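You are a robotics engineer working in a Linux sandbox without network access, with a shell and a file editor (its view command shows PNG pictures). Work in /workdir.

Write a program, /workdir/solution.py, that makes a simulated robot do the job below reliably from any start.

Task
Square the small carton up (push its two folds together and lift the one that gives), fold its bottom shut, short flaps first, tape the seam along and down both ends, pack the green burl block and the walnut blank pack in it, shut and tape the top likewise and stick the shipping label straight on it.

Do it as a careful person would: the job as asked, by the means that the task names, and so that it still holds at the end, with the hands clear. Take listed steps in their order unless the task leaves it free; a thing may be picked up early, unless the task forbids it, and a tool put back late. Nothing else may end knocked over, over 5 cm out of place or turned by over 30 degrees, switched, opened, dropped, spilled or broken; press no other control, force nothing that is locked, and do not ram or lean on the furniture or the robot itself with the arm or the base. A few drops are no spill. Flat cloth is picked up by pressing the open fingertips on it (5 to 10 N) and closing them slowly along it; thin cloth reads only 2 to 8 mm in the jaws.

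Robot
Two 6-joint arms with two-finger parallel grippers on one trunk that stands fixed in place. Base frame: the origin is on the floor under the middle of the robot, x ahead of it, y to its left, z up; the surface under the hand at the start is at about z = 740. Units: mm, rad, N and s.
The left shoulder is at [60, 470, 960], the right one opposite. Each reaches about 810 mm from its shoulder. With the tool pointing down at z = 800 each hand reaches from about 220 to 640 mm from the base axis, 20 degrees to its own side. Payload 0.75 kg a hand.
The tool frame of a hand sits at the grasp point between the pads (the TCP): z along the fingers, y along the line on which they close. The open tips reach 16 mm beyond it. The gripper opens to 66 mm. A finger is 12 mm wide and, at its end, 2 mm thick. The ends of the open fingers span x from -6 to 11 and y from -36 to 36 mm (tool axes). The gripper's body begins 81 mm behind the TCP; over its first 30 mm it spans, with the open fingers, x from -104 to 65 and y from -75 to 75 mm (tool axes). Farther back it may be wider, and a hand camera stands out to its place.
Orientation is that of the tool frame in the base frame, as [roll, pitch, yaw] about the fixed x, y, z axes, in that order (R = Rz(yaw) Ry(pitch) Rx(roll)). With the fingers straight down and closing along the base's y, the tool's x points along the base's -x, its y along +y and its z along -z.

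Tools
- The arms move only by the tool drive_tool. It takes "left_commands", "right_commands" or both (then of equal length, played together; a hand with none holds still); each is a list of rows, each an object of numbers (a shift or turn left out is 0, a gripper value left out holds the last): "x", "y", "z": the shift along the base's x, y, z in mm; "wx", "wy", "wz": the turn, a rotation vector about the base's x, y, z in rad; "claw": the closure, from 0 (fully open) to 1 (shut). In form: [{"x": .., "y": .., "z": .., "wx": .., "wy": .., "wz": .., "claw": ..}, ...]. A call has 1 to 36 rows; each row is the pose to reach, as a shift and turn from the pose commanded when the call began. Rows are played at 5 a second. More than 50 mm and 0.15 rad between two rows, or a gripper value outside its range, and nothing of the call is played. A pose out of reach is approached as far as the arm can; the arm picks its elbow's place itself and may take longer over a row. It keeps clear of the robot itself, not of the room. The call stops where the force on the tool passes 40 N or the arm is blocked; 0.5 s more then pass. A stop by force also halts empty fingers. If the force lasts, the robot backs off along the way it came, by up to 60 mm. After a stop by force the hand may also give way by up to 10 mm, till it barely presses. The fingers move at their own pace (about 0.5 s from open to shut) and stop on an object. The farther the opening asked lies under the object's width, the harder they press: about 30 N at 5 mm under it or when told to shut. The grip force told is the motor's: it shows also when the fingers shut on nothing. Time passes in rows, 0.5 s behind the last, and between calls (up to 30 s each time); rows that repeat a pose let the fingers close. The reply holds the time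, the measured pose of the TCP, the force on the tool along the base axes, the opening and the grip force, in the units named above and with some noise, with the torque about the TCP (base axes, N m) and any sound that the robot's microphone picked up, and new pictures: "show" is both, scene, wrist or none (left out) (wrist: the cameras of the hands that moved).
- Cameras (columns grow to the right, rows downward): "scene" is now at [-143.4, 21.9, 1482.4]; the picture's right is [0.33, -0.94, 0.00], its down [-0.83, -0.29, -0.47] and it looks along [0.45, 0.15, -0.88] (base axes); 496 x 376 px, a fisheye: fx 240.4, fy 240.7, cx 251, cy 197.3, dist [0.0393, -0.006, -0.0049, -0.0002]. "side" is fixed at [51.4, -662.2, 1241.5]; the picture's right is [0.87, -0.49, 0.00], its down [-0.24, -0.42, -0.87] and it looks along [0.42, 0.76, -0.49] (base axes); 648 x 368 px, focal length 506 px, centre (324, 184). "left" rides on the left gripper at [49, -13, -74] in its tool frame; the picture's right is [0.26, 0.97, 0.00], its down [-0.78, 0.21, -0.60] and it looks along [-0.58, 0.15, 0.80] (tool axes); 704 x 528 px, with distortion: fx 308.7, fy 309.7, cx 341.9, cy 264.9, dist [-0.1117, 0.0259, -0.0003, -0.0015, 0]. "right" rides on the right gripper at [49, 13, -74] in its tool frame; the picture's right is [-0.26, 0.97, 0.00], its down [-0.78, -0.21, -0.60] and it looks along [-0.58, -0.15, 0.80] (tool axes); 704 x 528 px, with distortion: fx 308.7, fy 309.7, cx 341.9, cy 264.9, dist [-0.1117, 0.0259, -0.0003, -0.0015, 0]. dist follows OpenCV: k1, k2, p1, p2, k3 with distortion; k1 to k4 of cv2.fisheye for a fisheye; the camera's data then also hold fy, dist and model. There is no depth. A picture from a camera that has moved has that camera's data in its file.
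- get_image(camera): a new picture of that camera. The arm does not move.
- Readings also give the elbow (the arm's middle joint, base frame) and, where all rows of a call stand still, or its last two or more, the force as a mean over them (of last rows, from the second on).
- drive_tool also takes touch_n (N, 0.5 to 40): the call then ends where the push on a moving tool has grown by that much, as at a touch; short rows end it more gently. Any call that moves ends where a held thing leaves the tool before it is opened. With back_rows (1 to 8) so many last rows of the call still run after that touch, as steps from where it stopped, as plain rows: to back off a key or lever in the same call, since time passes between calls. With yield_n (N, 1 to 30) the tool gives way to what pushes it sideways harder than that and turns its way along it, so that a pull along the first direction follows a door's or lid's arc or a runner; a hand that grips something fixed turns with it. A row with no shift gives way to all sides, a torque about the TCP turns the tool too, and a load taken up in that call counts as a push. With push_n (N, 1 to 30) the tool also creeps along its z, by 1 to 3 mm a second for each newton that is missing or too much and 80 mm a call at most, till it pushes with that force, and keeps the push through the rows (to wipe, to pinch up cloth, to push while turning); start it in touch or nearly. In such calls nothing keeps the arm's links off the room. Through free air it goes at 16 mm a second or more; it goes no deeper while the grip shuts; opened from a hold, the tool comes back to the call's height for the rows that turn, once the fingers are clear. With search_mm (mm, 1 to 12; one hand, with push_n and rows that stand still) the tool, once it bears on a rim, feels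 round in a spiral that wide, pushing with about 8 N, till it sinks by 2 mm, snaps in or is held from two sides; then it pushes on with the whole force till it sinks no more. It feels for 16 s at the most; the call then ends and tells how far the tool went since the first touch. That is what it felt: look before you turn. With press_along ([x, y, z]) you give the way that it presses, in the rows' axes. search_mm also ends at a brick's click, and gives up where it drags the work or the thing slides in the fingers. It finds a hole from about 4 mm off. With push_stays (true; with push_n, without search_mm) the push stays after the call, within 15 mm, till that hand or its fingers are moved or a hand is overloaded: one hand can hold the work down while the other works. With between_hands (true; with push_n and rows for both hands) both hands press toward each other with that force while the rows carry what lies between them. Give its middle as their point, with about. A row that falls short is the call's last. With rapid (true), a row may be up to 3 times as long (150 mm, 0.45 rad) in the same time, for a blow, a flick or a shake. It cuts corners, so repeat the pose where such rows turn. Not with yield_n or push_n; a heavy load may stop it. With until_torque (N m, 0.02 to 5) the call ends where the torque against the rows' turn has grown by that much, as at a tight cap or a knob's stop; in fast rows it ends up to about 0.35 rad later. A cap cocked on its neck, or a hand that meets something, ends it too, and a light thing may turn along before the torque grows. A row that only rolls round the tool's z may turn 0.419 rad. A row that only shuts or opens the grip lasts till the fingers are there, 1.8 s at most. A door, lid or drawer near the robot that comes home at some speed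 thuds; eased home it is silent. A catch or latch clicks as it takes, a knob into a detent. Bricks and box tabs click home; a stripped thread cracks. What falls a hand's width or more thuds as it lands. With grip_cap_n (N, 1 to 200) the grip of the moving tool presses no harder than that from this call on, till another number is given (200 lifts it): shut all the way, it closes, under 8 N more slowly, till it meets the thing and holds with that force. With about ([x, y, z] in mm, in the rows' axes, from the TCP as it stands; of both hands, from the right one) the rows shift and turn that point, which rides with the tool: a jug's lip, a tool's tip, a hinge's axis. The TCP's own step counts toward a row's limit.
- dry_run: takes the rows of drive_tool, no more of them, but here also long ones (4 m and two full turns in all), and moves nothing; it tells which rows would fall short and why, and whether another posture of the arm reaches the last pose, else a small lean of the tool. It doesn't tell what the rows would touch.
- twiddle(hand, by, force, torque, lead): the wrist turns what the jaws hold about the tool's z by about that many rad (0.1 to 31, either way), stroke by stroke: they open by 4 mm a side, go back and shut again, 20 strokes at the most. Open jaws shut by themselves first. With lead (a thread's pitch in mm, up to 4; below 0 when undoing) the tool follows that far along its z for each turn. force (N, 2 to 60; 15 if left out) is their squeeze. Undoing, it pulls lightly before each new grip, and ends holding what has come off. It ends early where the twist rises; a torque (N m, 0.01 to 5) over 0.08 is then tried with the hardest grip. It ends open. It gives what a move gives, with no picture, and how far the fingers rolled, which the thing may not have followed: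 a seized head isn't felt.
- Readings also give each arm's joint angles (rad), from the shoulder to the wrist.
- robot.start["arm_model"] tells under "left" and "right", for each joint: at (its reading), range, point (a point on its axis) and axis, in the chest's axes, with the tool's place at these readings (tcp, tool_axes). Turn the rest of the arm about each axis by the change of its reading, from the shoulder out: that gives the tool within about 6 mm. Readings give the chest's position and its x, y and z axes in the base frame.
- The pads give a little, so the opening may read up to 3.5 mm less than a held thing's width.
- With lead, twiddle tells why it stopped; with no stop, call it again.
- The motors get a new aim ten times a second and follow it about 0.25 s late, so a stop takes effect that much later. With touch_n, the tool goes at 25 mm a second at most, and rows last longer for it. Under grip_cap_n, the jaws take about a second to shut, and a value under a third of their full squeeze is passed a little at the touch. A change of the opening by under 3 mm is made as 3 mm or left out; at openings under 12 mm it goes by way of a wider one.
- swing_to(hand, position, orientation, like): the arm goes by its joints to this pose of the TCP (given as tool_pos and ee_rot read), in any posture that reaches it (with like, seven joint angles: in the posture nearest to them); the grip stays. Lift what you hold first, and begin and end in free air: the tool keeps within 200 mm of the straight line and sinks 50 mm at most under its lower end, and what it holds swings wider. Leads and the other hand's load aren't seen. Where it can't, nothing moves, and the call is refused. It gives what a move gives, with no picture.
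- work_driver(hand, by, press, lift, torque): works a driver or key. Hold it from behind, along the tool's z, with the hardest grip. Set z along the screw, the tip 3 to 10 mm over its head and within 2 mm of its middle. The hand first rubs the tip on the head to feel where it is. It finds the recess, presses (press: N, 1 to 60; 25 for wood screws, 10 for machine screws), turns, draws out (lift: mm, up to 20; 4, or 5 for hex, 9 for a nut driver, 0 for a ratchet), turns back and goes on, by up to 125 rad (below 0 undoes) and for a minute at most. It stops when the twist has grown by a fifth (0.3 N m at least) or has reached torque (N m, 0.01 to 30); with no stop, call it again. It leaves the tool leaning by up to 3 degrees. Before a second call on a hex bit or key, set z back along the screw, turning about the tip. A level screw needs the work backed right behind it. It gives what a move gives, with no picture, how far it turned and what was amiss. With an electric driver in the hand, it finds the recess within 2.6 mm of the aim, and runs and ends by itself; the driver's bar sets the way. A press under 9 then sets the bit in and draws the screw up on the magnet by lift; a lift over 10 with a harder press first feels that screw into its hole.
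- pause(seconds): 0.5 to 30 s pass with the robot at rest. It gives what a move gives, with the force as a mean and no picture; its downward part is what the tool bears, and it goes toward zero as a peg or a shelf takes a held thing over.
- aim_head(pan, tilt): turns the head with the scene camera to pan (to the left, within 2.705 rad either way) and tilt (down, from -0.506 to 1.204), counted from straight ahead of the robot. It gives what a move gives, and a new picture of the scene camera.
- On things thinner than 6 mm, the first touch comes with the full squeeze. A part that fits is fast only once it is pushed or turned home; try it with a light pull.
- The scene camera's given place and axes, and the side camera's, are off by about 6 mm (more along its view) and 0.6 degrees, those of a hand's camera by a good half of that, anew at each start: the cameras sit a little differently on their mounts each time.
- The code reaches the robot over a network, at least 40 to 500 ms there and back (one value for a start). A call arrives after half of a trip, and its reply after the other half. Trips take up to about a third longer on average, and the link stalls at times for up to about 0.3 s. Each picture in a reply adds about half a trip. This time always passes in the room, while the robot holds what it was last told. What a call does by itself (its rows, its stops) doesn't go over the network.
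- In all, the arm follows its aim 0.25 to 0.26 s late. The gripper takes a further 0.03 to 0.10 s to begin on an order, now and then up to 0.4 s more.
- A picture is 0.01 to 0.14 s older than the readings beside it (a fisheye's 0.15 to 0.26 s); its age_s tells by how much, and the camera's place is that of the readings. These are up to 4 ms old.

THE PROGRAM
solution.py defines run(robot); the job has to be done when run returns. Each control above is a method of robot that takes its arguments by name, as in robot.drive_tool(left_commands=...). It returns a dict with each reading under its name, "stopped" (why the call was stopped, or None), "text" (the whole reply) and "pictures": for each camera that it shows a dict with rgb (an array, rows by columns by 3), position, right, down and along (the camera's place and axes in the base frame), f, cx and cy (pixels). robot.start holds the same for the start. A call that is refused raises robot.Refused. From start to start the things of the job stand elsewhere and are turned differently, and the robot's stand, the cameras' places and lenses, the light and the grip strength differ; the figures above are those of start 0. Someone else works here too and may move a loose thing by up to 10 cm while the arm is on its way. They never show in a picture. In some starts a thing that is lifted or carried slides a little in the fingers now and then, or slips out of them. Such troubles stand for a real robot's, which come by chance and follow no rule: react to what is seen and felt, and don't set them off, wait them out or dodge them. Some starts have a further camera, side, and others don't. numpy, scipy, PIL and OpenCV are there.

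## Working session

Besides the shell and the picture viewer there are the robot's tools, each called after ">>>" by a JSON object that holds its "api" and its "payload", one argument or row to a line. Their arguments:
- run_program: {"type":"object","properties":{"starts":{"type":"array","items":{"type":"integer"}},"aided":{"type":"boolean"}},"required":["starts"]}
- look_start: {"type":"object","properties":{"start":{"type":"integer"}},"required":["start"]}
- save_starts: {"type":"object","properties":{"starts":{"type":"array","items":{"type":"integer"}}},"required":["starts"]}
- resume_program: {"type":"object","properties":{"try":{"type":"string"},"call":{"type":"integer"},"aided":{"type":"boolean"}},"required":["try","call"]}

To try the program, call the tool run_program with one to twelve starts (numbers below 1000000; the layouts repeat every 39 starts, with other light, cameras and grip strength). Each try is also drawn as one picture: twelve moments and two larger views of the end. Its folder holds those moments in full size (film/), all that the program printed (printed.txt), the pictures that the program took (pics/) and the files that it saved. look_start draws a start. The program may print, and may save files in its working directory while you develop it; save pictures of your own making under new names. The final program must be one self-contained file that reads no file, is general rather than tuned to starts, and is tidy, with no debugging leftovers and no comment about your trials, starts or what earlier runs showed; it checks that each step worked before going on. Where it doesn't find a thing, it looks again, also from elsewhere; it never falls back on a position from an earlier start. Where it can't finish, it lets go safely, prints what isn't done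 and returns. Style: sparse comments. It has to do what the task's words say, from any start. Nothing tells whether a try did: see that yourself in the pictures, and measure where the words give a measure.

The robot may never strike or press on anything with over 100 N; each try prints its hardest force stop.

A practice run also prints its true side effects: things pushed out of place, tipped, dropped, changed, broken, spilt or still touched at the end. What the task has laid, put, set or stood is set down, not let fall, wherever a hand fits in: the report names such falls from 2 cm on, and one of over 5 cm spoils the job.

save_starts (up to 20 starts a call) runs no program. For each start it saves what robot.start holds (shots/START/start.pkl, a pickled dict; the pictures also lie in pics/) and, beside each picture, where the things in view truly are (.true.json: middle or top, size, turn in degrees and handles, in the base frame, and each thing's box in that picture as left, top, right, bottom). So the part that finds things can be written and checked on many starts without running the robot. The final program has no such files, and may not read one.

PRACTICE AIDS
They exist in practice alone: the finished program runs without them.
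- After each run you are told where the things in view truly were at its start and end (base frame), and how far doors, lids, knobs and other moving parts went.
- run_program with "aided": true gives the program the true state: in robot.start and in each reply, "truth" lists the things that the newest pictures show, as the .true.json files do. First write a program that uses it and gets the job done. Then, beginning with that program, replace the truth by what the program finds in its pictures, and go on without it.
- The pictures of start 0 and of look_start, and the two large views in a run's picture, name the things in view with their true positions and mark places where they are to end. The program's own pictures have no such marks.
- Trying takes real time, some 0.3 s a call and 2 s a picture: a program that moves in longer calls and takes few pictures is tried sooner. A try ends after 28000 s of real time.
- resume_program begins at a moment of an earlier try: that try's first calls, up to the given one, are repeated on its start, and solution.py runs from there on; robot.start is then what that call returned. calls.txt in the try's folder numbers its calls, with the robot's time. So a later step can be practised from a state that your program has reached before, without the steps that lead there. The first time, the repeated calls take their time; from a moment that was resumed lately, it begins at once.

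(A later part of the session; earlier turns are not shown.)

>>> {"api": "run_program", "payload": {
  "starts": [0,1,4,6,7,10,19,24,26,27,28,30],
  "aided": true
}}

```text
start 0: the program ran to its end; ended at 971 s after 477 calls; force stops 0; side effects: none; picture: runs/093_start0/film.png
truly, at the start (base frame, mm): small carton middle [427.0, -8.0, 742.0], turned -70.0 degrees; green burl block middle [359.0, 233.0, 757.0], turned 102.0 degrees; small carton inside top [385.0, -23.0, 818.0], turned -70.0 degrees; walnut blank pack middle [454.0, 294.0, 751.0], turned -75.0 degrees; shipping label middle [547.0, 231.0, 815.0], turned -90.0 degrees; small carton front bottom flap middle [343.0, -38.0, 742.0], turned to 0.0 degrees (shut 90.0, open 0.0); small carton left bottom flap middle [335.0, -4.0, 748.0], turned to 0.0 degrees (shut 90.0, open 0.0); small carton back bottom flap middle [394.0, -179.0, 751.0], turned to 0.0 degrees (shut 90.0, open 0.0); small carton left wall middle [415.0, 25.0, 748.0], turned to 2.0 degrees (shut 90.0, open 0.0); small carton back wall middle [478.0, -149.0, 751.0], turned to 178.0 degrees (shut 90.0, open 0.0); small carton right bottom flap middle [410.0, -211.0, 744.0], turned to -0.0 degrees (shut 90.0, open 0.0); maple pen blank middle [397.0, 415.0, 785.0], turned -90.0 degrees; small carton right wall middle [490.0, -183.0, 744.0], turned to 2.0 degrees (shut 90.0, open 0.0); label feeder middle [573.0, 231.0, 777.0], turned -90.0 degrees; small carton left top flap middle [495.0, 54.0, 748.0], turned to 0.0 degrees (shut 90.0, open 0.0); small carton front top flap middle [511.0, 22.0, 742.0], turned to 0.0 degrees (shut 90.0, open 0.0)
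truly, at the end (base frame, mm): small carton middle [338.0, -135.0, 792.0], turned 148.0 degrees; green burl block middle [378.0, -72.0, 760.0], turned -122.0 degrees; small carton inside top [379.0, -69.0, 748.0], turned 148.0 degrees; walnut blank pack middle [373.0, -75.0, 788.0], turned 58.0 degrees; shipping label middle [357.0, -95.0, 845.0], turned -122.0 degrees; maple pen blank middle [397.0, 505.0, 785.0], turned -90.0 degrees; maple pen blank middle [397.0, 460.0, 785.0], turned -90.0 degrees; maple pen blank middle [397.0, 415.0, 785.0], turned -90.0 degrees; inlet valve middle [392.0, 592.0, 774.0], turned -90.0 degrees; fittings board middle [365.0, 540.0, 755.0], turned -90.0 degrees; black dial gauge middle [397.0, 650.0, 787.0], turned -90.0 degrees
truly, parts that move: small carton front bottom flap turns from 90 (shut) to 0 (open) degrees: 0 at the start, -2.1 to 90.3 on the way, 90 at the end; small carton left bottom flap turns from 90 (shut) to 0 (open) degrees: 0 at the start, 0 to 143.5 on the way, 89.7 at the end; small carton back bottom flap turns from 90 (shut) to 0 (open) degrees: 0 at the start, -1.6 to 90.3 on the way, 90 at the end; small carton left wall turns from 90 (shut) to 0 (open) degrees: 2 at the start, 2 to 135 on the way, 91.6 at the end; small carton back wall turns from 90 (shut) to 0 (open) degrees: 178 at the start, 45 to 178 on the way, 88.4 at the end; small carton right bottom flap turns from 90 (shut) to 0 (open) degrees: -0 at the start, -0 to 145 on the way, 89.7 at the end; small carton right wall turns from 90 (shut) to 0 (open) degrees: 2 at the start, 2 to 135 on the way, 91.6 at the end; small carton left top flap turns from 90 (shut) to 0 (open) degrees: 0 at the start, 0 to 145.4 on the way, 90 at the end

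start 1: the program ran to its end; ended at 1170 s after 555 calls; force stops 0; side effects: none; picture: runs/093_start1/film.png
truly, at the start (base frame, mm): small carton middle [395.0, -135.0, 742.0], turned -90.0 degrees; green burl block middle [335.0, 65.0, 757.0], turned -4.0 degrees; small carton inside top [350.0, -135.0, 818.0], turned -90.0 degrees; walnut blank pack middle [363.0, 146.0, 751.0], turned -14.0 degrees; shipping label middle [505.0, 140.0, 815.0], turned -90.0 degrees; label feeder middle [531.0, 140.0, 777.0], turned -90.0 degrees; maple pen blank middle [347.0, 315.0, 785.0], turned -90.0 degrees; small carton left bottom flap middle [310.0, -100.0, 748.0], turned to 0.0 degrees (shut 90.0, open 0.0); small carton front bottom flap middle [306.0, -135.0, 742.0], turned to 0.0 degrees (shut 90.0, open 0.0); maple pen blank middle [347.0, 360.0, 785.0], turned -90.0 degrees; small carton left wall middle [395.0, -100.0, 748.0], turned to 2.0 degrees (shut 90.0, open 0.0); blue sealing ring middle [281.0, 331.0, 767.0], turned -90.0 degrees; small carton back bottom flap middle [306.0, -285.0, 751.0], turned to 0.0 degrees (shut 90.0, open 0.0); small carton back wall middle [395.0, -285.0, 751.0], turned to 178.0 degrees (shut 90.0, open 0.0); small carton left top flap middle [480.0, -100.0, 748.0], turned to 0.0 degrees (shut 90.0, open 0.0); maple pen blank middle [347.0, 405.0, 785.0], turned -90.0 degrees
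truly, at the end (base frame, mm): small carton middle [329.0, -145.0, 792.0], turned 146.0 degrees; green burl block middle [365.0, -86.0, 760.0], turned 57.0 degrees; small carton inside top [372.0, -81.0, 748.0], turned 146.0 degrees; walnut blank pack middle [370.0, -83.0, 788.0], turned -123.0 degrees; shipping label middle [351.0, -103.0, 845.0], turned -123.0 degrees; black dial gauge middle [347.0, 550.0, 787.0], turned -90.0 degrees; inlet valve middle [342.0, 492.0, 774.0], turned -90.0 degrees; maple pen blank middle [347.0, 405.0, 785.0], turned -90.0 degrees; maple pen blank middle [347.0, 360.0, 785.0], turned -90.0 degrees; fittings board middle [315.0, 440.0, 755.0], turned -90.0 degrees; maple pen blank middle [347.0, 315.0, 785.0], turned -90.0 degrees; red tape gun middle [427.0, -545.0, 769.0], turned 5.0 degrees; chamber lid middle [512.0, 480.0, 760.0], turned -90.0 degrees
truly, parts that move: small carton left bottom flap turns from 90 (shut) to 0 (open) degrees: 0 at the start, 0 to 143.7 on the way, 89.7 at the end; small carton front bottom flap turns from 90 (shut) to 0 (open) degrees: 0 at the start, -0.2 to 90.7 on the way, 90 at the end; small carton left wall turns from 90 (shut) to 0 (open) degrees: 2 at the start, 2 to 135 on the way, 89.7 at the end; small carton back bottom flap turns from 90 (shut) to 0 (open) degrees: 0 at the start, 0 to 90.7 on the way, 90 at the end; small carton back wall turns from 90 (shut) to 0 (open) degrees: 178 at the start, 45 to 178 on the way, 90.3 at the end; small carton left top flap turns from 90 (shut) to 0 (open) degrees: 0 at the start, -1.7 to 145.4 on the way, 94.4 at the end; small carton front top flap turns from 90 (shut) to 0 (open) degrees: 0 at the start, -74.3 to 90.8 on the way, 90.6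 at the end; small carton back top flap turns from 90 (shut) to 0 (open) degrees: 0 at the start, -42.3 to 90.8 on the way, 90.6 at the end

start 4: the program ran to its end; ended at 1277 s after 517 calls; force stops 0; side effects: none; picture: runs/093_start4/film.png
truly, at the start (base frame, mm): small carton middle [470.0, -192.0, 742.0], turned -94.0 degrees; green burl block middle [338.0, 53.0, 757.0], turned -88.0 degrees; small carton inside top [425.0, -189.0, 818.0], turned -94.0 degrees; walnut blank pack middle [360.0, 191.0, 751.0], turned 165.0 degrees; shipping label middle [555.0, 140.0, 815.0], turned -90.0 degrees; small carton left bottom flap middle [387.0, -151.0, 748.0], turned to 0.0 degrees (shut 90.0, open 0.0); small carton front bottom flap middle [381.0, -186.0, 742.0], turned to 0.0 degrees (shut 90.0, open 0.0); small carton left wall middle [472.0, -157.0, 748.0], turned to 2.0 degrees (shut 90.0, open 0.0); small carton back bottom flap middle [371.0, -335.0, 751.0], turned to 0.0 degrees (shut 90.0, open 0.0); maple pen blank middle [397.0, 315.0, 785.0], turned -90.0 degrees; label feeder middle [581.0, 140.0, 777.0], turned -90.0 degrees; small carton back wall middle [460.0, -341.0, 751.0], turned to 178.0 degrees (shut 90.0, open 0.0); blue sealing ring middle [331.0, 331.0, 767.0], turned -90.0 degrees; small carton left top flap middle [557.0, -162.0, 748.0], turned to 0.0 degrees (shut 90.0, open 0.0); maple pen blank middle [397.0, 360.0, 785.0], turned -90.0 degrees; small carton front top flap middle [558.0, -197.0, 742.0], turned to 0.0 degrees (shut 90.0, open 0.0)
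truly, at the end (base frame, mm): small carton middle [331.0, -157.0, 792.0], turned 146.0 degrees; green burl block middle [371.0, -90.0, 760.0], turned 56.0 degrees; small carton inside top [374.0, -93.0, 748.0], turned 146.0 degrees; walnut blank pack middle [374.0, -85.0, 788.0], turned 54.0 degrees; shipping label middle [350.0, -114.0, 845.0], turned -122.0 degrees; black dial gauge middle [397.0, 550.0, 787.0], turned -90.0 degrees; wide steel washer middle [331.0, 499.0, 767.0], turned -90.0 degrees; wide steel washer middle [331.0, 555.0, 767.0], turned -90.0 degrees; inlet valve middle [392.0, 492.0, 774.0], turned -90.0 degrees; maple pen blank middle [397.0, 405.0, 785.0], turned -90.0 degrees; push-in hose tail middle [397.0, 448.0, 769.0], turned -90.0 degrees; maple pen blank middle [397.0, 360.0, 785.0], turned -90.0 degrees; fittings board middle [365.0, 440.0, 755.0], turned -90.0 degrees; maple pen blank middle [397.0, 315.0, 785.0], turned -90.0 degrees; red tape gun middle [471.0, -542.0, 769.0], turned 6.0 degrees
truly, parts that move: small carton left bottom flap turns from 90 (shut) to 0 (open) degrees: 0 at the start, 0 to 143.7 on the way, 89.7 at the end; small carton front bottom flap turns from 90 (shut) to 0 (open) degrees: 0 at the start, -2.3 to 90.5 on the way, 90 at the end; small carton left wall turns from 90 (shut) to 0 (open) degrees: 2 at the start, 2 to 135 on the way, 88.2 at the end; small carton back bottom flap turns from 90 (shut) to 0 (open) degrees: 0 at the start, 0 to 90.4 on the way, 90 at the end; small carton back wall turns from 90 (shut) to 0 (open) degrees: 178 at the start, 45 to 178 on the way, 91.8 at the end; small carton left top flap turns from 90 (shut) to 0 (open) degrees: 0 at the start, 0 to 146 on the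 way, 90 at the end; small carton front top flap turns from 90 (shut) to 0 (open) degrees: 0 at the start, -74.7 to 90.4 on the way, 90.3 at the end; small carton back top flap turns from 90 (shut) to 0 (open) degrees: 0 at the start, -44.7 to 90.4 on the way, 90.3 at the end

start 6: the program ran to its end; ended at 1283 s after 537 calls; force stops 0; side effects: none; picture: runs/093_start6/film.png
truly, at the start (base frame, mm): green burl block middle [353.0, 78.0, 757.0], turned -158.0 degrees; small carton inside top [437.0, -92.0, 818.0], turned -97.0 degrees; walnut blank pack middle [385.0, 184.0, 751.0], turned 22.0 degrees; shipping label middle [589.0, 170.0, 815.0], turned -93.0 degrees; small carton front bottom flap middle [393.0, -86.0, 742.0], turned to 0.0 degrees (shut 90.0, open 0.0); small carton left bottom flap middle [401.0, -52.0, 748.0], turned to 0.0 degrees (shut 90.0, open 0.0); small carton back bottom flap middle [375.0, -235.0, 751.0], turned to 0.0 degrees (shut 90.0, open 0.0); maple pen blank middle [397.0, 315.0, 785.0], turned -90.0 degrees; small carton left wall middle [485.0, -62.0, 748.0], turned to 2.0 degrees (shut 90.0, open 0.0); small carton back wall middle [464.0, -246.0, 751.0], turned to 178.0 degrees (shut 90.0, open 0.0); blue sealing ring middle [331.0, 331.0, 767.0], turned -90.0 degrees; maple pen blank middle [397.0, 360.0, 785.0], turned -90.0 degrees; small carton left top flap middle [569.0, -72.0, 748.0], turned to 0.0 degrees (shut 90.0, open 0.0); small carton front top flap middle [569.0, -107.0, 742.0], turned to 0.0 degrees (shut 90.0, open 0.0); blue sealing ring middle [331.0, 387.0, 767.0], turned -90.0 degrees; small carton back top flap middle [552.0, -256.0, 751.0], turned to 0.0 degrees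 (shut 90.0, open 0.0)
truly, at the end (base frame, mm): small carton middle [319.0, -156.0, 792.0], turned 145.0 degrees; green burl block middle [361.0, -90.0, 760.0], turned -126.0 degrees; walnut blank pack middle [360.0, -88.0, 788.0], turned 56.0 degrees; shipping label middle [342.0, -115.0, 845.0], turned -124.0 degrees; wide steel washer middle [331.0, 499.0, 767.0], turned -90.0 degrees; black dial gauge middle [397.0, 550.0, 787.0], turned -90.0 degrees; wide steel washer middle [331.0, 555.0, 767.0], turned -90.0 degrees; inlet valve middle [392.0, 492.0, 774.0], turned -90.0 degrees; maple pen blank middle [397.0, 405.0, 785.0], turned -90.0 degrees; push-in hose tail middle [397.0, 448.0, 769.0], turned -90.0 degrees; maple pen blank middle [397.0, 360.0, 785.0], turned -90.0 degrees; fittings board middle [365.0, 440.0, 755.0], turned -90.0 degrees; maple pen blank middle [397.0, 315.0, 785.0], turned -90.0 degrees; red tape gun middle [436.0, -506.0, 769.0], turned 15.0 degrees
truly, parts that move: small carton front bottom flap turns from 90 (shut) to 0 (open) degrees: 0 at the start, -1.4 to 90.7 on the way, 90 at the end; small carton left bottom flap turns from 90 (shut) to 0 (open) degrees: 0 at the start, 0 to 143.2 on the way, 89.7 at the end; small carton back bottom flap turns from 90 (shut) to 0 (open) degrees: 0 at the start, -1.4 to 90.6 on the way, 90 at the end; small carton left wall turns from 90 (shut) to 0 (open) degrees: 2 at the start, 2 to 135 on the way, 90 at the end; small carton back wall turns from 90 (shut) to 0 (open) degrees: 178 at the start, 45 to 178 on the way, 90 at the end; small carton left top flap turns from 90 (shut) to 0 (open) degrees: 0 at the start, 0 to 145.4 on the way, 95.4 at the end; small carton front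 top flap turns from 90 (shut) to 0 (open) degrees: 0 at the start, -74.5 to 91 on the way, 90.7 at the end; small carton back top flap turns from 90 (shut) to 0 (open) degrees: 0 at the start, -44 to 90.9 on the way, 90.7 at the end

start 7: the program ran to its end; ended at 1140 s after 493 calls; force stops 0; side effects: none; picture: runs/093_start7/film.png
truly, at the start (base frame, mm): small carton middle [406.0, -130.0, 742.0], turned -115.0 degrees; green burl block middle [342.0, 103.0, 757.0], turned -26.0 degrees; small carton inside top [365.0, -112.0, 818.0], turned -115.0 degrees; walnut blank pack middle [395.0, 255.0, 751.0], turned -49.0 degrees; shipping label middle [547.0, 206.0, 815.0], turned -115.0 degrees; small carton left bottom flap middle [343.0, -63.0, 748.0], turned to 0.0 degrees (shut 90.0, open 0.0); small carton front bottom flap middle [325.0, -93.0, 742.0], turned to 0.0 degrees (shut 90.0, open 0.0); maple pen blank middle [347.0, 365.0, 785.0], turned -90.0 degrees; small carton left wall middle [420.0, -98.0, 748.0], turned to 2.0 degrees (shut 90.0, open 0.0); label feeder middle [570.0, 195.0, 777.0], turned -115.0 degrees; small carton back bottom flap middle [263.0, -229.0, 751.0], turned to 0.0 degrees (shut 90.0, open 0.0); maple pen blank middle [347.0, 410.0, 785.0], turned -90.0 degrees; small carton left top flap middle [498.0, -134.0, 748.0], turned to 0.0 degrees (shut 90.0, open 0.0); small carton back wall middle [343.0, -266.0, 751.0], turned to 178.0 degrees (shut 90.0, open 0.0); blue sealing ring middle [281.0, 381.0, 767.0], turned -90.0 degrees; small carton front top flap middle [486.0, -167.0, 742.0], turned to 0.0 degrees (shut 90.0, open 0.0)
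truly, at the end (base frame, mm): small carton middle [319.0, -152.0, 792.0], turned 147.0 degrees; green burl block middle [360.0, -87.0, 760.0], turned -120.0 degrees; small carton inside top [361.0, -88.0, 748.0], turned 147.0 degrees; walnut blank pack middle [360.0, -89.0, 788.0], turned -123.0 degrees; shipping label middle [343.0, -120.0, 845.0], turned -131.0 degrees; maple pen blank middle [347.0, 455.0, 785.0], turned -90.0 degrees; maple pen blank middle [347.0, 410.0, 785.0], turned -90.0 degrees; black dial gauge middle [347.0, 600.0, 787.0], turned -90.0 degrees; inlet valve middle [342.0, 542.0, 774.0], turned -90.0 degrees; maple pen blank middle [347.0, 365.0, 785.0], turned -90.0 degrees; fittings board middle [315.0, 490.0, 755.0], turned -90.0 degrees; red tape gun middle [493.0, -506.0, 769.0], turned 32.0 degrees; chamber lid middle [512.0, 530.0, 760.0], turned -90.0 degrees
truly, parts that move: small carton left bottom flap turns from 90 (shut) to 0 (open) degrees: 0 at the start, 0 to 143.7 on the way, 89.7 at the end; small carton front bottom flap turns from 90 (shut) to 0 (open) degrees: 0 at the start, -1.1 to 90.4 on the way, 90 at the end; small carton left wall turns from 90 (shut) to 0 (open) degrees: 2 at the start, 2 to 135 on the way, 91.4 at the end; small carton back bottom flap turns from 90 (shut) to 0 (open) degrees: 0 at the start, -0.5 to 90.3 on the way, 90 at the end; small carton left top flap turns from 90 (shut) to 0 (open) degrees: 0 at the start, 0 to 145.4 on the way, 90.2 at the end; small carton back wall turns from 90 (shut) to 0 (open) degrees: 178 at the start, 45 to 178 on the way, 88.6 at the end; small carton front top flap turns from 90 (shut) to 0 (open) degrees: 0 at the start, -74.8 to 90.6 on the way, 90.3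 at the end; small carton back top flap turns from 90 (shut) to 0 (open) degrees: 0 at the start, -42.5 to 90.4 on the way, 90.3 at the end

start 10: the program ran to its end; ended at 1052 s after 489 calls; force stops 0; side effects: none; picture: runs/093_start10/film.png
truly, at the start (base frame, mm): small carton middle [498.0, -180.0, 742.0], turned -91.0 degrees; green burl block middle [393.0, 25.0, 757.0], turned -106.0 degrees; small carton inside top [453.0, -179.0, 818.0], turned -91.0 degrees; walnut blank pack middle [283.0, 101.0, 751.0], turned -95.0 degrees; shipping label middle [546.0, 31.0, 815.0], turned -62.0 degrees; maple pen blank middle [347.0, 265.0, 785.0], turned -90.0 degrees; small carton front bottom flap middle [409.0, -178.0, 742.0], turned to 0.0 degrees (shut 90.0, open 0.0); small carton left bottom flap middle [413.0, -143.0, 748.0], turned to 0.0 degrees (shut 90.0, open 0.0); small carton back bottom flap middle [405.0, -327.0, 751.0], turned to 0.0 degrees (shut 90.0, open 0.0); label feeder middle [569.0, 43.0, 777.0], turned -62.0 degrees; blue sealing ring middle [281.0, 281.0, 767.0], turned -90.0 degrees; maple pen blank middle [347.0, 310.0, 785.0], turned -90.0 degrees; small carton right bottom flap middle [408.0, -363.0, 744.0], turned to -0.0 degrees (shut 90.0, open 0.0); small carton left wall middle [498.0, -145.0, 748.0], turned to 2.0 degrees (shut 90.0, open 0.0); small carton back wall middle [494.0, -330.0, 751.0], turned to 178.0 degrees (shut 90.0, open 0.0); maple pen blank middle [347.0, 355.0, 785.0], turned -90.0 degrees
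truly, at the end (base frame, mm): small carton middle [329.0, -248.0, 792.0], turned 147.0 degrees; green burl block middle [367.0, -180.0, 760.0], turned -122.0 degrees; small carton inside top [371.0, -184.0, 748.0], turned 147.0 degrees; walnut blank pack middle [365.0, -183.0, 788.0], turned -122.0 degrees; shipping label middle [348.0, -209.0, 845.0], turned -129.0 degrees; black dial gauge middle [347.0, 500.0, 787.0], turned -90.0 degrees; inlet valve middle [342.0, 442.0, 774.0], turned -90.0 degrees; maple pen blank middle [347.0, 355.0, 785.0], turned -90.0 degrees; fittings board middle [315.0, 390.0, 755.0], turned -90.0 degrees; maple pen blank middle [347.0, 310.0, 785.0], turned -90.0 degrees; small carton front top flap middle [350.0, -216.0, 843.0], turned to 90.6 degrees (shut 90.0, open 0.0); maple pen blank middle [347.0, 265.0, 785.0], turned -90.0 degrees; red tape gun middle [461.0, -495.0, 769.0], turned -12.0 degrees; small carton left top flap middle [433.0, -224.0, 836.0], turned to 94.7 degrees (shut 90.0, open 0.0); chamber base middle [430.0, 670.0, 820.0], turned -90.0 degrees; chamber lid middle [512.0, 430.0, 760.0], turned -90.0 degrees
truly, parts that move: small carton front bottom flap turns from 90 (shut) to 0 (open) degrees: 0 at the start, -2.6 to 90.7 on the way, 90 at the end; small carton left bottom flap turns from 90 (shut) to 0 (open) degrees: 0 at the start, 0 to 143 on the way, 89.7 at the end; small carton back bottom flap turns from 90 (shut) to 0 (open) degrees: 0 at the start, -1.9 to 90.7 on the way, 90 at the end; small carton right bottom flap turns from 90 (shut) to 0 (open) degrees: -0 at the start, -0 to 145.3 on the way, 89.7 at the end; small carton left wall turns from 90 (shut) to 0 (open) degrees: 2 at the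 start, 2 to 135 on the way, 89.8 at the end; small carton back wall turns from 90 (shut) to 0 (open) degrees: 178 at the start, 45 to 178 on the way, 90.2 at the end; small carton left top flap turns from 90 (shut) to 0 (open) degrees: 0 at the start, 0 to 146 on the way, 94.7 at the end; small carton front top flap turns from 90 (shut) to 0 (open) degrees: 0 at the start, -74.4 to 90.8 on the way, 90.6 at the end

start 19: the program ran to its end; ended at 1110 s after 493 calls; force stops 0; side effects: none; picture: runs/093_start19/film.png
truly, at the start (base frame, mm): small carton middle [418.0, -161.0, 742.0], turned -90.0 degrees; green burl block middle [367.0, 51.0, 757.0], turned 137.0 degrees; small carton inside top [374.0, -161.0, 818.0], turned -90.0 degrees; walnut blank pack middle [401.0, 192.0, 751.0], turned 69.0 degrees; shipping label middle [561.0, 112.0, 815.0], turned -110.0 degrees; small carton left bottom flap middle [333.0, -126.0, 748.0], turned to 0.0 degrees (shut 90.0, open 0.0); small carton front bottom flap middle [329.0, -161.0, 742.0], turned to 0.0 degrees (shut 90.0, open 0.0); small carton left wall middle [418.0, -125.0, 748.0], turned to 2.0 degrees (shut 90.0, open 0.0); small carton back bottom flap middle [330.0, -311.0, 751.0], turned to 0.0 degrees (shut 90.0, open 0.0); small carton back wall middle [419.0, -310.0, 751.0], turned to 178.0 degrees (shut 90.0, open 0.0); small carton left top flap middle [503.0, -125.0, 748.0], turned to 0.0 degrees (shut 90.0, open 0.0); small carton front top flap middle [507.0, -160.0, 742.0], turned to 0.0 degrees (shut 90.0, open 0.0); maple pen blank middle [397.0, 315.0, 785.0], turned -90.0 degrees; small carton right bottom flap middle [334.0, -346.0, 744.0], turned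 to -0.0 degrees (shut 90.0, open 0.0); small carton right wall middle [419.0, -346.0, 744.0], turned to 2.0 degrees (shut 90.0, open 0.0); small carton back top flap middle [508.0, -310.0, 751.0], turned to 0.0 degrees (shut 90.0, open 0.0)
truly, at the end (base frame, mm): small carton middle [326.0, -158.0, 792.0], turned 149.0 degrees; green burl block middle [360.0, -89.0, 760.0], turned 60.0 degrees; small carton inside top [365.0, -92.0, 748.0], turned 149.0 degrees; walnut blank pack middle [358.0, -89.0, 788.0], turned 61.0 degrees; shipping label middle [341.0, -114.0, 845.0], turned -121.0 degrees; black dial gauge middle [397.0, 550.0, 787.0], turned -90.0 degrees; inlet valve middle [392.0, 492.0, 774.0], turned -90.0 degrees; maple pen blank middle [397.0, 405.0, 785.0], turned -90.0 degrees; maple pen blank middle [397.0, 360.0, 785.0], turned -90.0 degrees; fittings board middle [365.0, 440.0, 755.0], turned -90.0 degrees; maple pen blank middle [397.0, 315.0, 785.0], turned -90.0 degrees
truly, parts that move: small carton left bottom flap turns from 90 (shut) to 0 (open) degrees: 0 at the start, 0 to 142.9 on the way, 89.7 at the end; small carton front bottom flap turns from 90 (shut) to 0 (open) degrees: 0 at the start, -1.4 to 90.4 on the way, 90 at the end; small carton left wall turns from 90 (shut) to 0 (open) degrees: 2 at the start, 2 to 135 on the way, 88.2 at the end; small carton back bottom flap turns from 90 (shut) to 0 (open) degrees: 0 at the start, -1 to 90.4 on the way, 90 at the end; small carton back wall turns from 90 (shut) to 0 (open) degrees: 178 at the start, 45 to 178 on the way, 91.8 at the end; small carton left top flap turns from 90 (shut) to 0 (open) degrees: 0 at the start, 0 to 146.6 on the way, 90 at the end; small carton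 front top flap turns from 90 (shut) to 0 (open) degrees: 0 at the start, -75.8 to 90.5 on the way, 90.3 at the end; small carton right bottom flap turns from 90 (shut) to 0 (open) degrees: -0 at the start, -0 to 145.6 on the way, 89.7 at the end

start 24: the program ran to its end; ended at 1102 s after 528 calls; force stops 0; side effects: none; picture: runs/093_start24/film.png
truly, at the start (base frame, mm): small carton middle [406.0, -51.0, 742.0], turned -52.0 degrees; green burl block middle [365.0, 160.0, 757.0], turned 169.0 degrees; small carton inside top [370.0, -78.0, 818.0], turned -52.0 degrees; walnut blank pack middle [410.0, 302.0, 751.0], turned -39.0 degrees; shipping label middle [554.0, 204.0, 815.0], turned -118.0 degrees; small carton left bottom flap middle [317.0, -75.0, 748.0], turned to 0.0 degrees (shut 90.0, open 0.0); small carton front bottom flap middle [335.0, -105.0, 742.0], turned to 0.0 degrees (shut 90.0, open 0.0); small carton left wall middle [384.0, -23.0, 748.0], turned to 2.0 degrees (shut 90.0, open 0.0); small carton back bottom flap middle [426.0, -224.0, 751.0], turned to 0.0 degrees (shut 90.0, open 0.0); small carton back wall middle [497.0, -170.0, 751.0], turned to 178.0 degrees (shut 90.0, open 0.0); small carton left top flap middle [451.0, 29.0, 748.0], turned to 0.0 degrees (shut 90.0, open 0.0); small carton front top flap middle [476.0, 3.0, 742.0], turned to 0.0 degrees (shut 90.0, open 0.0); small carton right bottom flap middle [451.0, -250.0, 744.0], turned to -0.0 degrees (shut 90.0, open 0.0); small carton right wall middle [518.0, -198.0, 744.0], turned to 2.0 degrees (shut 90.0, open 0.0); maple pen blank middle [397.0, 415.0, 785.0], turned -90.0 degrees; small carton back top flap middle [567.0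, -116.0, 751.0], turned to 0.0 degrees (shut 90.0, open 0.0)
truly, at the end (base frame, mm): small carton middle [324.0, -155.0, 792.0], turned 146.0 degrees; green burl block middle [363.0, -89.0, 760.0], turned -123.0 degrees; small carton inside top [367.0, -91.0, 748.0], turned 146.0 degrees; walnut blank pack middle [364.0, -95.0, 788.0], turned -123.0 degrees; shipping label middle [343.0, -120.0, 845.0], turned -133.0 degrees; maple pen blank middle [397.0, 505.0, 785.0], turned -90.0 degrees; maple pen blank middle [397.0, 460.0, 785.0], turned -90.0 degrees; maple pen blank middle [397.0, 415.0, 785.0], turned -90.0 degrees; inlet valve middle [392.0, 592.0, 774.0], turned -90.0 degrees; fittings board middle [365.0, 540.0, 755.0], turned -90.0 degrees; black dial gauge middle [397.0, 650.0, 787.0], turned -90.0 degrees
truly, parts that move: small carton left bottom flap turns from 90 (shut) to 0 (open) degrees: 0 at the start, -0.4 to 144.2 on the way, 89.7 at the end; small carton front bottom flap turns from 90 (shut) to 0 (open) degrees: 0 at the start, -2.3 to 90.7 on the way, 90 at the end; small carton left wall turns from 90 (shut) to 0 (open) degrees: 2 at the start, 2 to 135 on the way, 89.7 at the end; small carton back bottom flap turns from 90 (shut) to 0 (open) degrees: 0 at the start, -0.7 to 90.7 on the way, 90 at the end; small carton back wall turns from 90 (shut) to 0 (open) degrees: 178 at the start, 45 to 178 on the way, 90.3 at the end; small carton left top flap turns from 90 (shut) to 0 (open) degrees: 0 at the start, -0.6 to 145.7 on the way, 93 at the end; small carton front top flap turns from 90 (shut) to 0 (open) degrees: 0 at the start, -74.9 to 90.7 on the way, 90.5 at the end; small carton right bottom flap turns from 90 (shut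) to 0 (open) degrees: -0 at the start, -0 to 145.4 on the way, 89.7 at the end

start 26: the program ran to its end; ended at 1241 s after 549 calls; force stops 0; side effects: none; picture: runs/093_start26/film.png
truly, at the start (base frame, mm): small carton middle [369.0, -158.0, 742.0], turned -76.0 degrees; green burl block middle [462.0, 43.0, 757.0], turned -179.0 degrees; small carton inside top [326.0, -169.0, 818.0], turned -76.0 degrees; walnut blank pack middle [380.0, 227.0, 751.0], turned 158.0 degrees; shipping label middle [519.0, 173.0, 815.0], turned -100.0 degrees; small carton left wall middle [360.0, -124.0, 748.0], turned to 2.0 degrees (shut 90.0, open 0.0); small carton left bottom flap middle [278.0, -145.0, 748.0], turned to 0.0 degrees (shut 90.0, open 0.0); small carton front bottom flap middle [283.0, -180.0, 742.0], turned to 0.0 degrees (shut 90.0, open 0.0); small carton back wall middle [406.0, -303.0, 751.0], turned to 178.0 degrees (shut 90.0, open 0.0); small carton left top flap middle [443.0, -103.0, 748.0], turned to 0.0 degrees (shut 90.0, open 0.0); small carton front top flap middle [455.0, -136.0, 742.0], turned to 0.0 degrees (shut 90.0, open 0.0); small carton back bottom flap middle [320.0, -325.0, 751.0], turned to 0.0 degrees (shut 90.0, open 0.0); small carton back top flap middle [492.0, -281.0, 751.0], turned to 0.0 degrees (shut 90.0, open 0.0); carton leaflet middle [701.0, -161.0, 873.0], turned -82.0 degrees; maple pen blank middle [347.0, 315.0, 785.0], turned -90.0 degrees; blue sealing ring middle [281.0, 331.0, 767.0], turned -90.0 degrees
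truly, at the end (base frame, mm): small carton middle [322.0, -153.0, 792.0], turned 148.0 degrees; green burl block middle [359.0, -86.0, 760.0], turned 57.0 degrees; small carton inside top [363.0, -89.0, 748.0], turned 148.0 degrees; walnut blank pack middle [360.0, -88.0, 788.0], turned 57.0 degrees; shipping label middle [339.0, -111.0, 845.0], turned -123.0 degrees; black dial gauge middle [347.0, 550.0, 787.0], turned -90.0 degrees; inlet valve middle [342.0, 492.0, 774.0], turned -90.0 degrees; maple pen blank middle [347.0, 405.0, 785.0], turned -90.0 degrees; maple pen blank middle [347.0, 360.0, 785.0], turned -90.0 degrees; fittings board middle [315.0, 440.0, 755.0], turned -90.0 degrees; maple pen blank middle [347.0, 315.0, 785.0], turned -90.0 degrees; red tape gun middle [451.0, -567.0, 769.0], turned 22.0 degrees; chamber lid middle [512.0, 480.0, 760.0], turned -90.0 degrees
truly, parts that move: small carton left wall turns from 90 (shut) to 0 (open) degrees: 2 at the start, 2 to 135 on the way, 88.9 at the end; small carton left bottom flap turns from 90 (shut) to 0 (open) degrees: 0 at the start, 0 to 144.2 on the way, 89.7 at the end; small carton front bottom flap turns from 90 (shut) to 0 (open) degrees: 0 at the start, -0.4 to 90.9 on the way, 90 at the end; small carton back wall turns from 90 (shut) to 0 (open) degrees: 178 at the start, 45 to 178 on the way, 91.1 at the end; small carton left top flap turns from 90 (shut) to 0 (open) degrees: 0 at the start, 0 to 145.9 on the way, 93.1 at the end; small carton front top flap turns from 90 (shut) to 0 (open) degrees: 0 at the start, -74.7 to 90.7 on the way, 90.5 at the end; small carton back bottom flap turns from 90 (shut) to 0 (open) degrees: 0 at the start, 0 to 90.6 on the way, 90 at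 the end; small carton back top flap turns from 90 (shut) to 0 (open) degrees: 0 at the start, -36.8 to 90.5 on the way, 90.4 at the end

start 27: the program ran to its end; ended at 1327 s after 601 calls; force stops 0; side effects: none; picture: runs/093_start27/film.png
truly, at the start (base frame, mm): small carton middle [442.0, -94.0, 742.0], turned -116.0 degrees; green burl block middle [369.0, 130.0, 757.0], turned -177.0 degrees; small carton inside top [402.0, -74.0, 818.0], turned -116.0 degrees; walnut blank pack middle [388.0, 264.0, 751.0], turned -40.0 degrees; shipping label middle [527.0, 123.0, 815.0], turned -61.0 degrees; small carton left bottom flap middle [381.0, -25.0, 748.0], turned to 0.0 degrees (shut 90.0, open 0.0); label feeder middle [550.0, 136.0, 777.0], turned -61.0 degrees; small carton front bottom flap middle [362.0, -55.0, 742.0], turned to 0.0 degrees (shut 90.0, open 0.0); maple pen blank middle [347.0, 365.0, 785.0], turned -90.0 degrees; small carton back bottom flap middle [296.0, -189.0, 751.0], turned to 0.0 degrees (shut 90.0, open 0.0); small carton left wall middle [458.0, -63.0, 748.0], turned to 2.0 degrees (shut 90.0, open 0.0); blue sealing ring middle [281.0, 381.0, 767.0], turned -90.0 degrees; small carton right bottom flap middle [284.0, -222.0, 744.0], turned to -0.0 degrees (shut 90.0, open 0.0); maple pen blank middle [347.0, 410.0, 785.0], turned -90.0 degrees; small carton back wall middle [375.0, -228.0, 751.0], turned to 178.0 degrees (shut 90.0, open 0.0); blue sealing ring middle [281.0, 437.0, 767.0], turned -90.0 degrees
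truly, at the end (base frame, mm): small carton middle [327.0, -153.0, 792.0], turned 151.0 degrees; green burl block middle [363.0, -89.0, 760.0], turned 59.0 degrees; small carton inside top [363.0, -85.0, 748.0], turned 151.0 degrees; walnut blank pack middle [374.0, 171.0, 751.0], turned -62.0 degrees; shipping label middle [347.0, -116.0, 845.0], turned -123.0 degrees; maple pen blank middle [347.0, 455.0, 785.0], turned -90.0 degrees; black dial gauge middle [347.0, 600.0, 787.0], turned -90.0 degrees; maple pen blank middle [347.0, 410.0, 785.0], turned -90.0 degrees; inlet valve middle [342.0, 542.0, 774.0], turned -90.0 degrees; blue sealing ring middle [281.0, 381.0, 767.0], turned -90.0 degrees; maple pen blank middle [347.0, 365.0, 785.0], turned -90.0 degrees; fittings board middle [315.0, 490.0, 755.0], turned -90.0 degrees; red tape gun middle [446.0, -537.0, 769.0], turned -3.0 degrees; chamber lid middle [512.0, 530.0, 760.0], turned -90.0 degrees
truly, parts that move: small carton left bottom flap turns from 90 (shut) to 0 (open) degrees: 0 at the start, 0 to 143.2 on the way, 89.7 at the end; small carton front bottom flap turns from 90 (shut) to 0 (open) degrees: 0 at the start, -1.3 to 90.3 on the way, 90 at the end; small carton back bottom flap turns from 90 (shut) to 0 (open) degrees: 0 at the start, -1 to 90.3 on the way, 90 at the end; small carton left wall turns from 90 (shut) to 0 (open) degrees: 2 at the start, 2 to 135 on the way, 91.9 at the end; small carton right bottom flap turns from 90 (shut) to 0 (open) degrees: -0 at the start, -0 to 145 on the way, 89.7 at the end; small carton back wall turns from 90 (shut) to 0 (open) degrees: 178 at the start, 45 to 178 on the way, 88.1 at the end; small carton left top flap turns from 90 (shut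) to 0 (open) degrees: 0 at the start, 0 to 145 on the way, 90 at the end; small carton front top flap turns from 90 (shut) to 0 (open) degrees: 0 at the start, -101 to 90.4 on the way, 90.3 at the end

start 28: the program ran to its end; ended at 1135 s after 528 calls; force stops 0; side effects: none; picture: runs/093_start28/film.png
truly, at the start (base frame, mm): small carton middle [445.0, -135.0, 742.0], turned -90.0 degrees; green burl block middle [410.0, 249.0, 757.0], turned -176.0 degrees; small carton inside top [400.0, -135.0, 818.0], turned -90.0 degrees; walnut blank pack middle [385.0, 165.0, 751.0], turned 4.0 degrees; shipping label middle [555.0, 140.0, 815.0], turned -90.0 degrees; maple pen blank middle [397.0, 315.0, 785.0], turned -90.0 degrees; small carton left bottom flap middle [360.0, -100.0, 748.0], turned to 0.0 degrees (shut 90.0, open 0.0); blue sealing ring middle [331.0, 331.0, 767.0], turned -90.0 degrees; small carton front bottom flap middle [356.0, -135.0, 742.0], turned to 0.0 degrees (shut 90.0, open 0.0); maple pen blank middle [397.0, 360.0, 785.0], turned -90.0 degrees; small carton left wall middle [445.0, -100.0, 748.0], turned to 2.0 degrees (shut 90.0, open 0.0); small carton back bottom flap middle [356.0, -285.0, 751.0], turned to 0.0 degrees (shut 90.0, open 0.0); blue sealing ring middle [331.0, 387.0, 767.0], turned -90.0 degrees; small carton back wall middle [445.0, -285.0, 751.0], turned to 178.0 degrees (shut 90.0, open 0.0); maple pen blank middle [397.0, 405.0, 785.0], turned -90.0 degrees; small carton left top flap middle [530.0, -100.0, 748.0], turned to 0.0 degrees (shut 90.0, open 0.0)
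truly, at the end (base frame, mm): small carton middle [324.0, -151.0, 792.0], turned 146.0 degrees; green burl block middle [362.0, -82.0, 760.0], turned -122.0 degrees; walnut blank pack middle [364.0, -83.0, 788.0], turned 55.0 degrees; shipping label middle [342.0, -108.0, 845.0], turned -123.0 degrees; black dial gauge middle [397.0, 550.0, 787.0], turned -90.0 degrees; inlet valve middle [392.0, 492.0, 774.0], turned -90.0 degrees; maple pen blank middle [397.0, 405.0, 785.0], turned -90.0 degrees; maple pen blank middle [397.0, 360.0, 785.0], turned -90.0 degrees; fittings board middle [365.0, 440.0, 755.0], turned -90.0 degrees; maple pen blank middle [397.0, 315.0, 785.0], turned -90.0 degrees; red tape gun middle [474.0, -544.0, 769.0], turned 5.0 degrees
truly, parts that move: small carton left bottom flap turns from 90 (shut) to 0 (open) degrees: 0 at the start, 0 to 143.5 on the way, 89.7 at the end; small carton front bottom flap turns from 90 (shut) to 0 (open) degrees: 0 at the start, -1.4 to 90.6 on the way, 90 at the end; small carton left wall turns from 90 (shut) to 0 (open) degrees: 2 at the start, 2 to 135 on the way, 88.2 at the end; small carton back bottom flap turns from 90 (shut) to 0 (open) degrees: 0 at the start, -1.3 to 90.6 on the way, 90 at the end; small carton back wall turns from 90 (shut) to 0 (open) degrees: 178 at the start, 45 to 178 on the way, 91.8 at the end; small carton left top flap turns from 90 (shut) to 0 (open) degrees: 0 at the start, 0 to 146.4 on the way, 90.4 at the end; small carton front top flap turns from 90 (shut) to 0 (open) degrees: 0 at the start, -73.9 to 90.5 on the way, 90.3 at the end; small carton back top flap turns from 90 (shut) to 0 (open) degrees: 0 at the start, -43.6 to 90.4 on the way, 90.3 at the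 end

start 30: the program ran to its end; ended at 1028 s after 486 calls; force stops 0; side effects: none; picture: runs/093_start30/film.png
truly, at the start (base frame, mm): small carton middle [407.0, -281.0, 742.0], turned -82.0 degrees; green burl block middle [350.0, -10.0, 757.0], turned -41.0 degrees; small carton inside top [363.0, -287.0, 818.0], turned -82.0 degrees; walnut blank pack middle [517.0, 139.0, 751.0], turned -178.0 degrees; shipping label middle [548.0, -20.0, 815.0], turned -88.0 degrees; small carton back wall middle [427.0, -430.0, 751.0], turned to 178.0 degrees (shut 90.0, open 0.0); small carton right wall middle [432.0, -465.0, 744.0], turned to 2.0 degrees (shut 90.0, open 0.0); small carton back bottom flap middle [339.0, -442.0, 751.0], turned to 0.0 degrees (shut 90.0, open 0.0); small carton right bottom flap middle [348.0, -476.0, 744.0], turned to -0.0 degrees (shut 90.0, open 0.0); small carton back top flap middle [515.0, -418.0, 751.0], turned to 0.0 degrees (shut 90.0, open 0.0); small carton right top flap middle [516.0, -453.0, 744.0], turned to -0.0 degrees (shut 90.0, open 0.0); small carton front bottom flap middle [319.0, -293.0, 742.0], turned to 0.0 degrees (shut 90.0, open 0.0); small carton left wall middle [402.0, -246.0, 748.0], turned to 2.0 degrees (shut 90.0, open 0.0); small carton front top flap middle [495.0, -269.0, 742.0], turned to 0.0 degrees (shut 90.0, open 0.0); small carton left bottom flap middle [318.0, -258.0, 748.0], turned to 0.0 degrees (shut 90.0, open 0.0); small carton left top flap middle [487.0, -235.0, 748.0], turned to 0.0 degrees (shut 90.0, open 0.0)
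truly, at the end (base frame, mm): small carton middle [332.0, -220.0, 792.0], turned 146.0 degrees; green burl block middle [374.0, -150.0, 760.0], turned -125.0 degrees; small carton inside top [375.0, -156.0, 748.0], turned 146.0 degrees; walnut blank pack middle [373.0, -150.0, 788.0], turned 56.0 degrees; shipping label middle [349.0, -179.0, 845.0], turned -128.0 degrees; black dial gauge middle [397.0, 450.0, 787.0], turned -90.0 degrees; inlet valve middle [392.0, 392.0, 774.0], turned -90.0 degrees; maple pen blank middle [397.0, 305.0, 785.0], turned -90.0 degrees; fittings board middle [365.0, 340.0, 755.0], turned -90.0 degrees; small carton front top flap middle [353.0, -188.0, 843.0], turned to 90.3 degrees (shut 90.0, open 0.0); maple pen blank middle [397.0, 260.0, 785.0], turned -90.0 degrees; small carton left top flap middle [432.0, -197.0, 839.0], turned to 90.0 degrees (shut 90.0, open 0.0); chamber base middle [480.0, 620.0, 820.0], turned -90.0 degrees
truly, parts that move: small carton back wall turns from 90 (shut) to 0 (open) degrees: 178 at the start, 45 to 178 on the way, 92.5 at the end; small carton right wall turns from 90 (shut) to 0 (open) degrees: 2 at the start, 2 to 135 on the way, 87.5 at the end; small carton back bottom flap turns from 90 (shut) to 0 (open) degrees: 0 at the start, -3.9 to 90.3 on the way, 90 at the end; small carton right bottom flap turns from 90 (shut) to 0 (open) degrees: -0 at the start, -0 to 145.3 on the way, 89.7 at the end; small carton back top flap turns from 90 (shut) to 0 (open) degrees: 0 at the start, -40 to 90.3 on the way, 90.2 at the end; small carton right top flap turns from 90 (shut) to 0 (open) degrees: -0 at the start, -0 to 144.5 on the way, 90 at the end; small carton front bottom flap turns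 from 90 (shut) to 0 (open) degrees: 0 at the start, -5.7 to 90.3 on the way, 90 at the end; small carton left wall turns from 90 (shut) to 0 (open) degrees: 2 at the start, 2 to 135 on the way, 87.5 at the end
```

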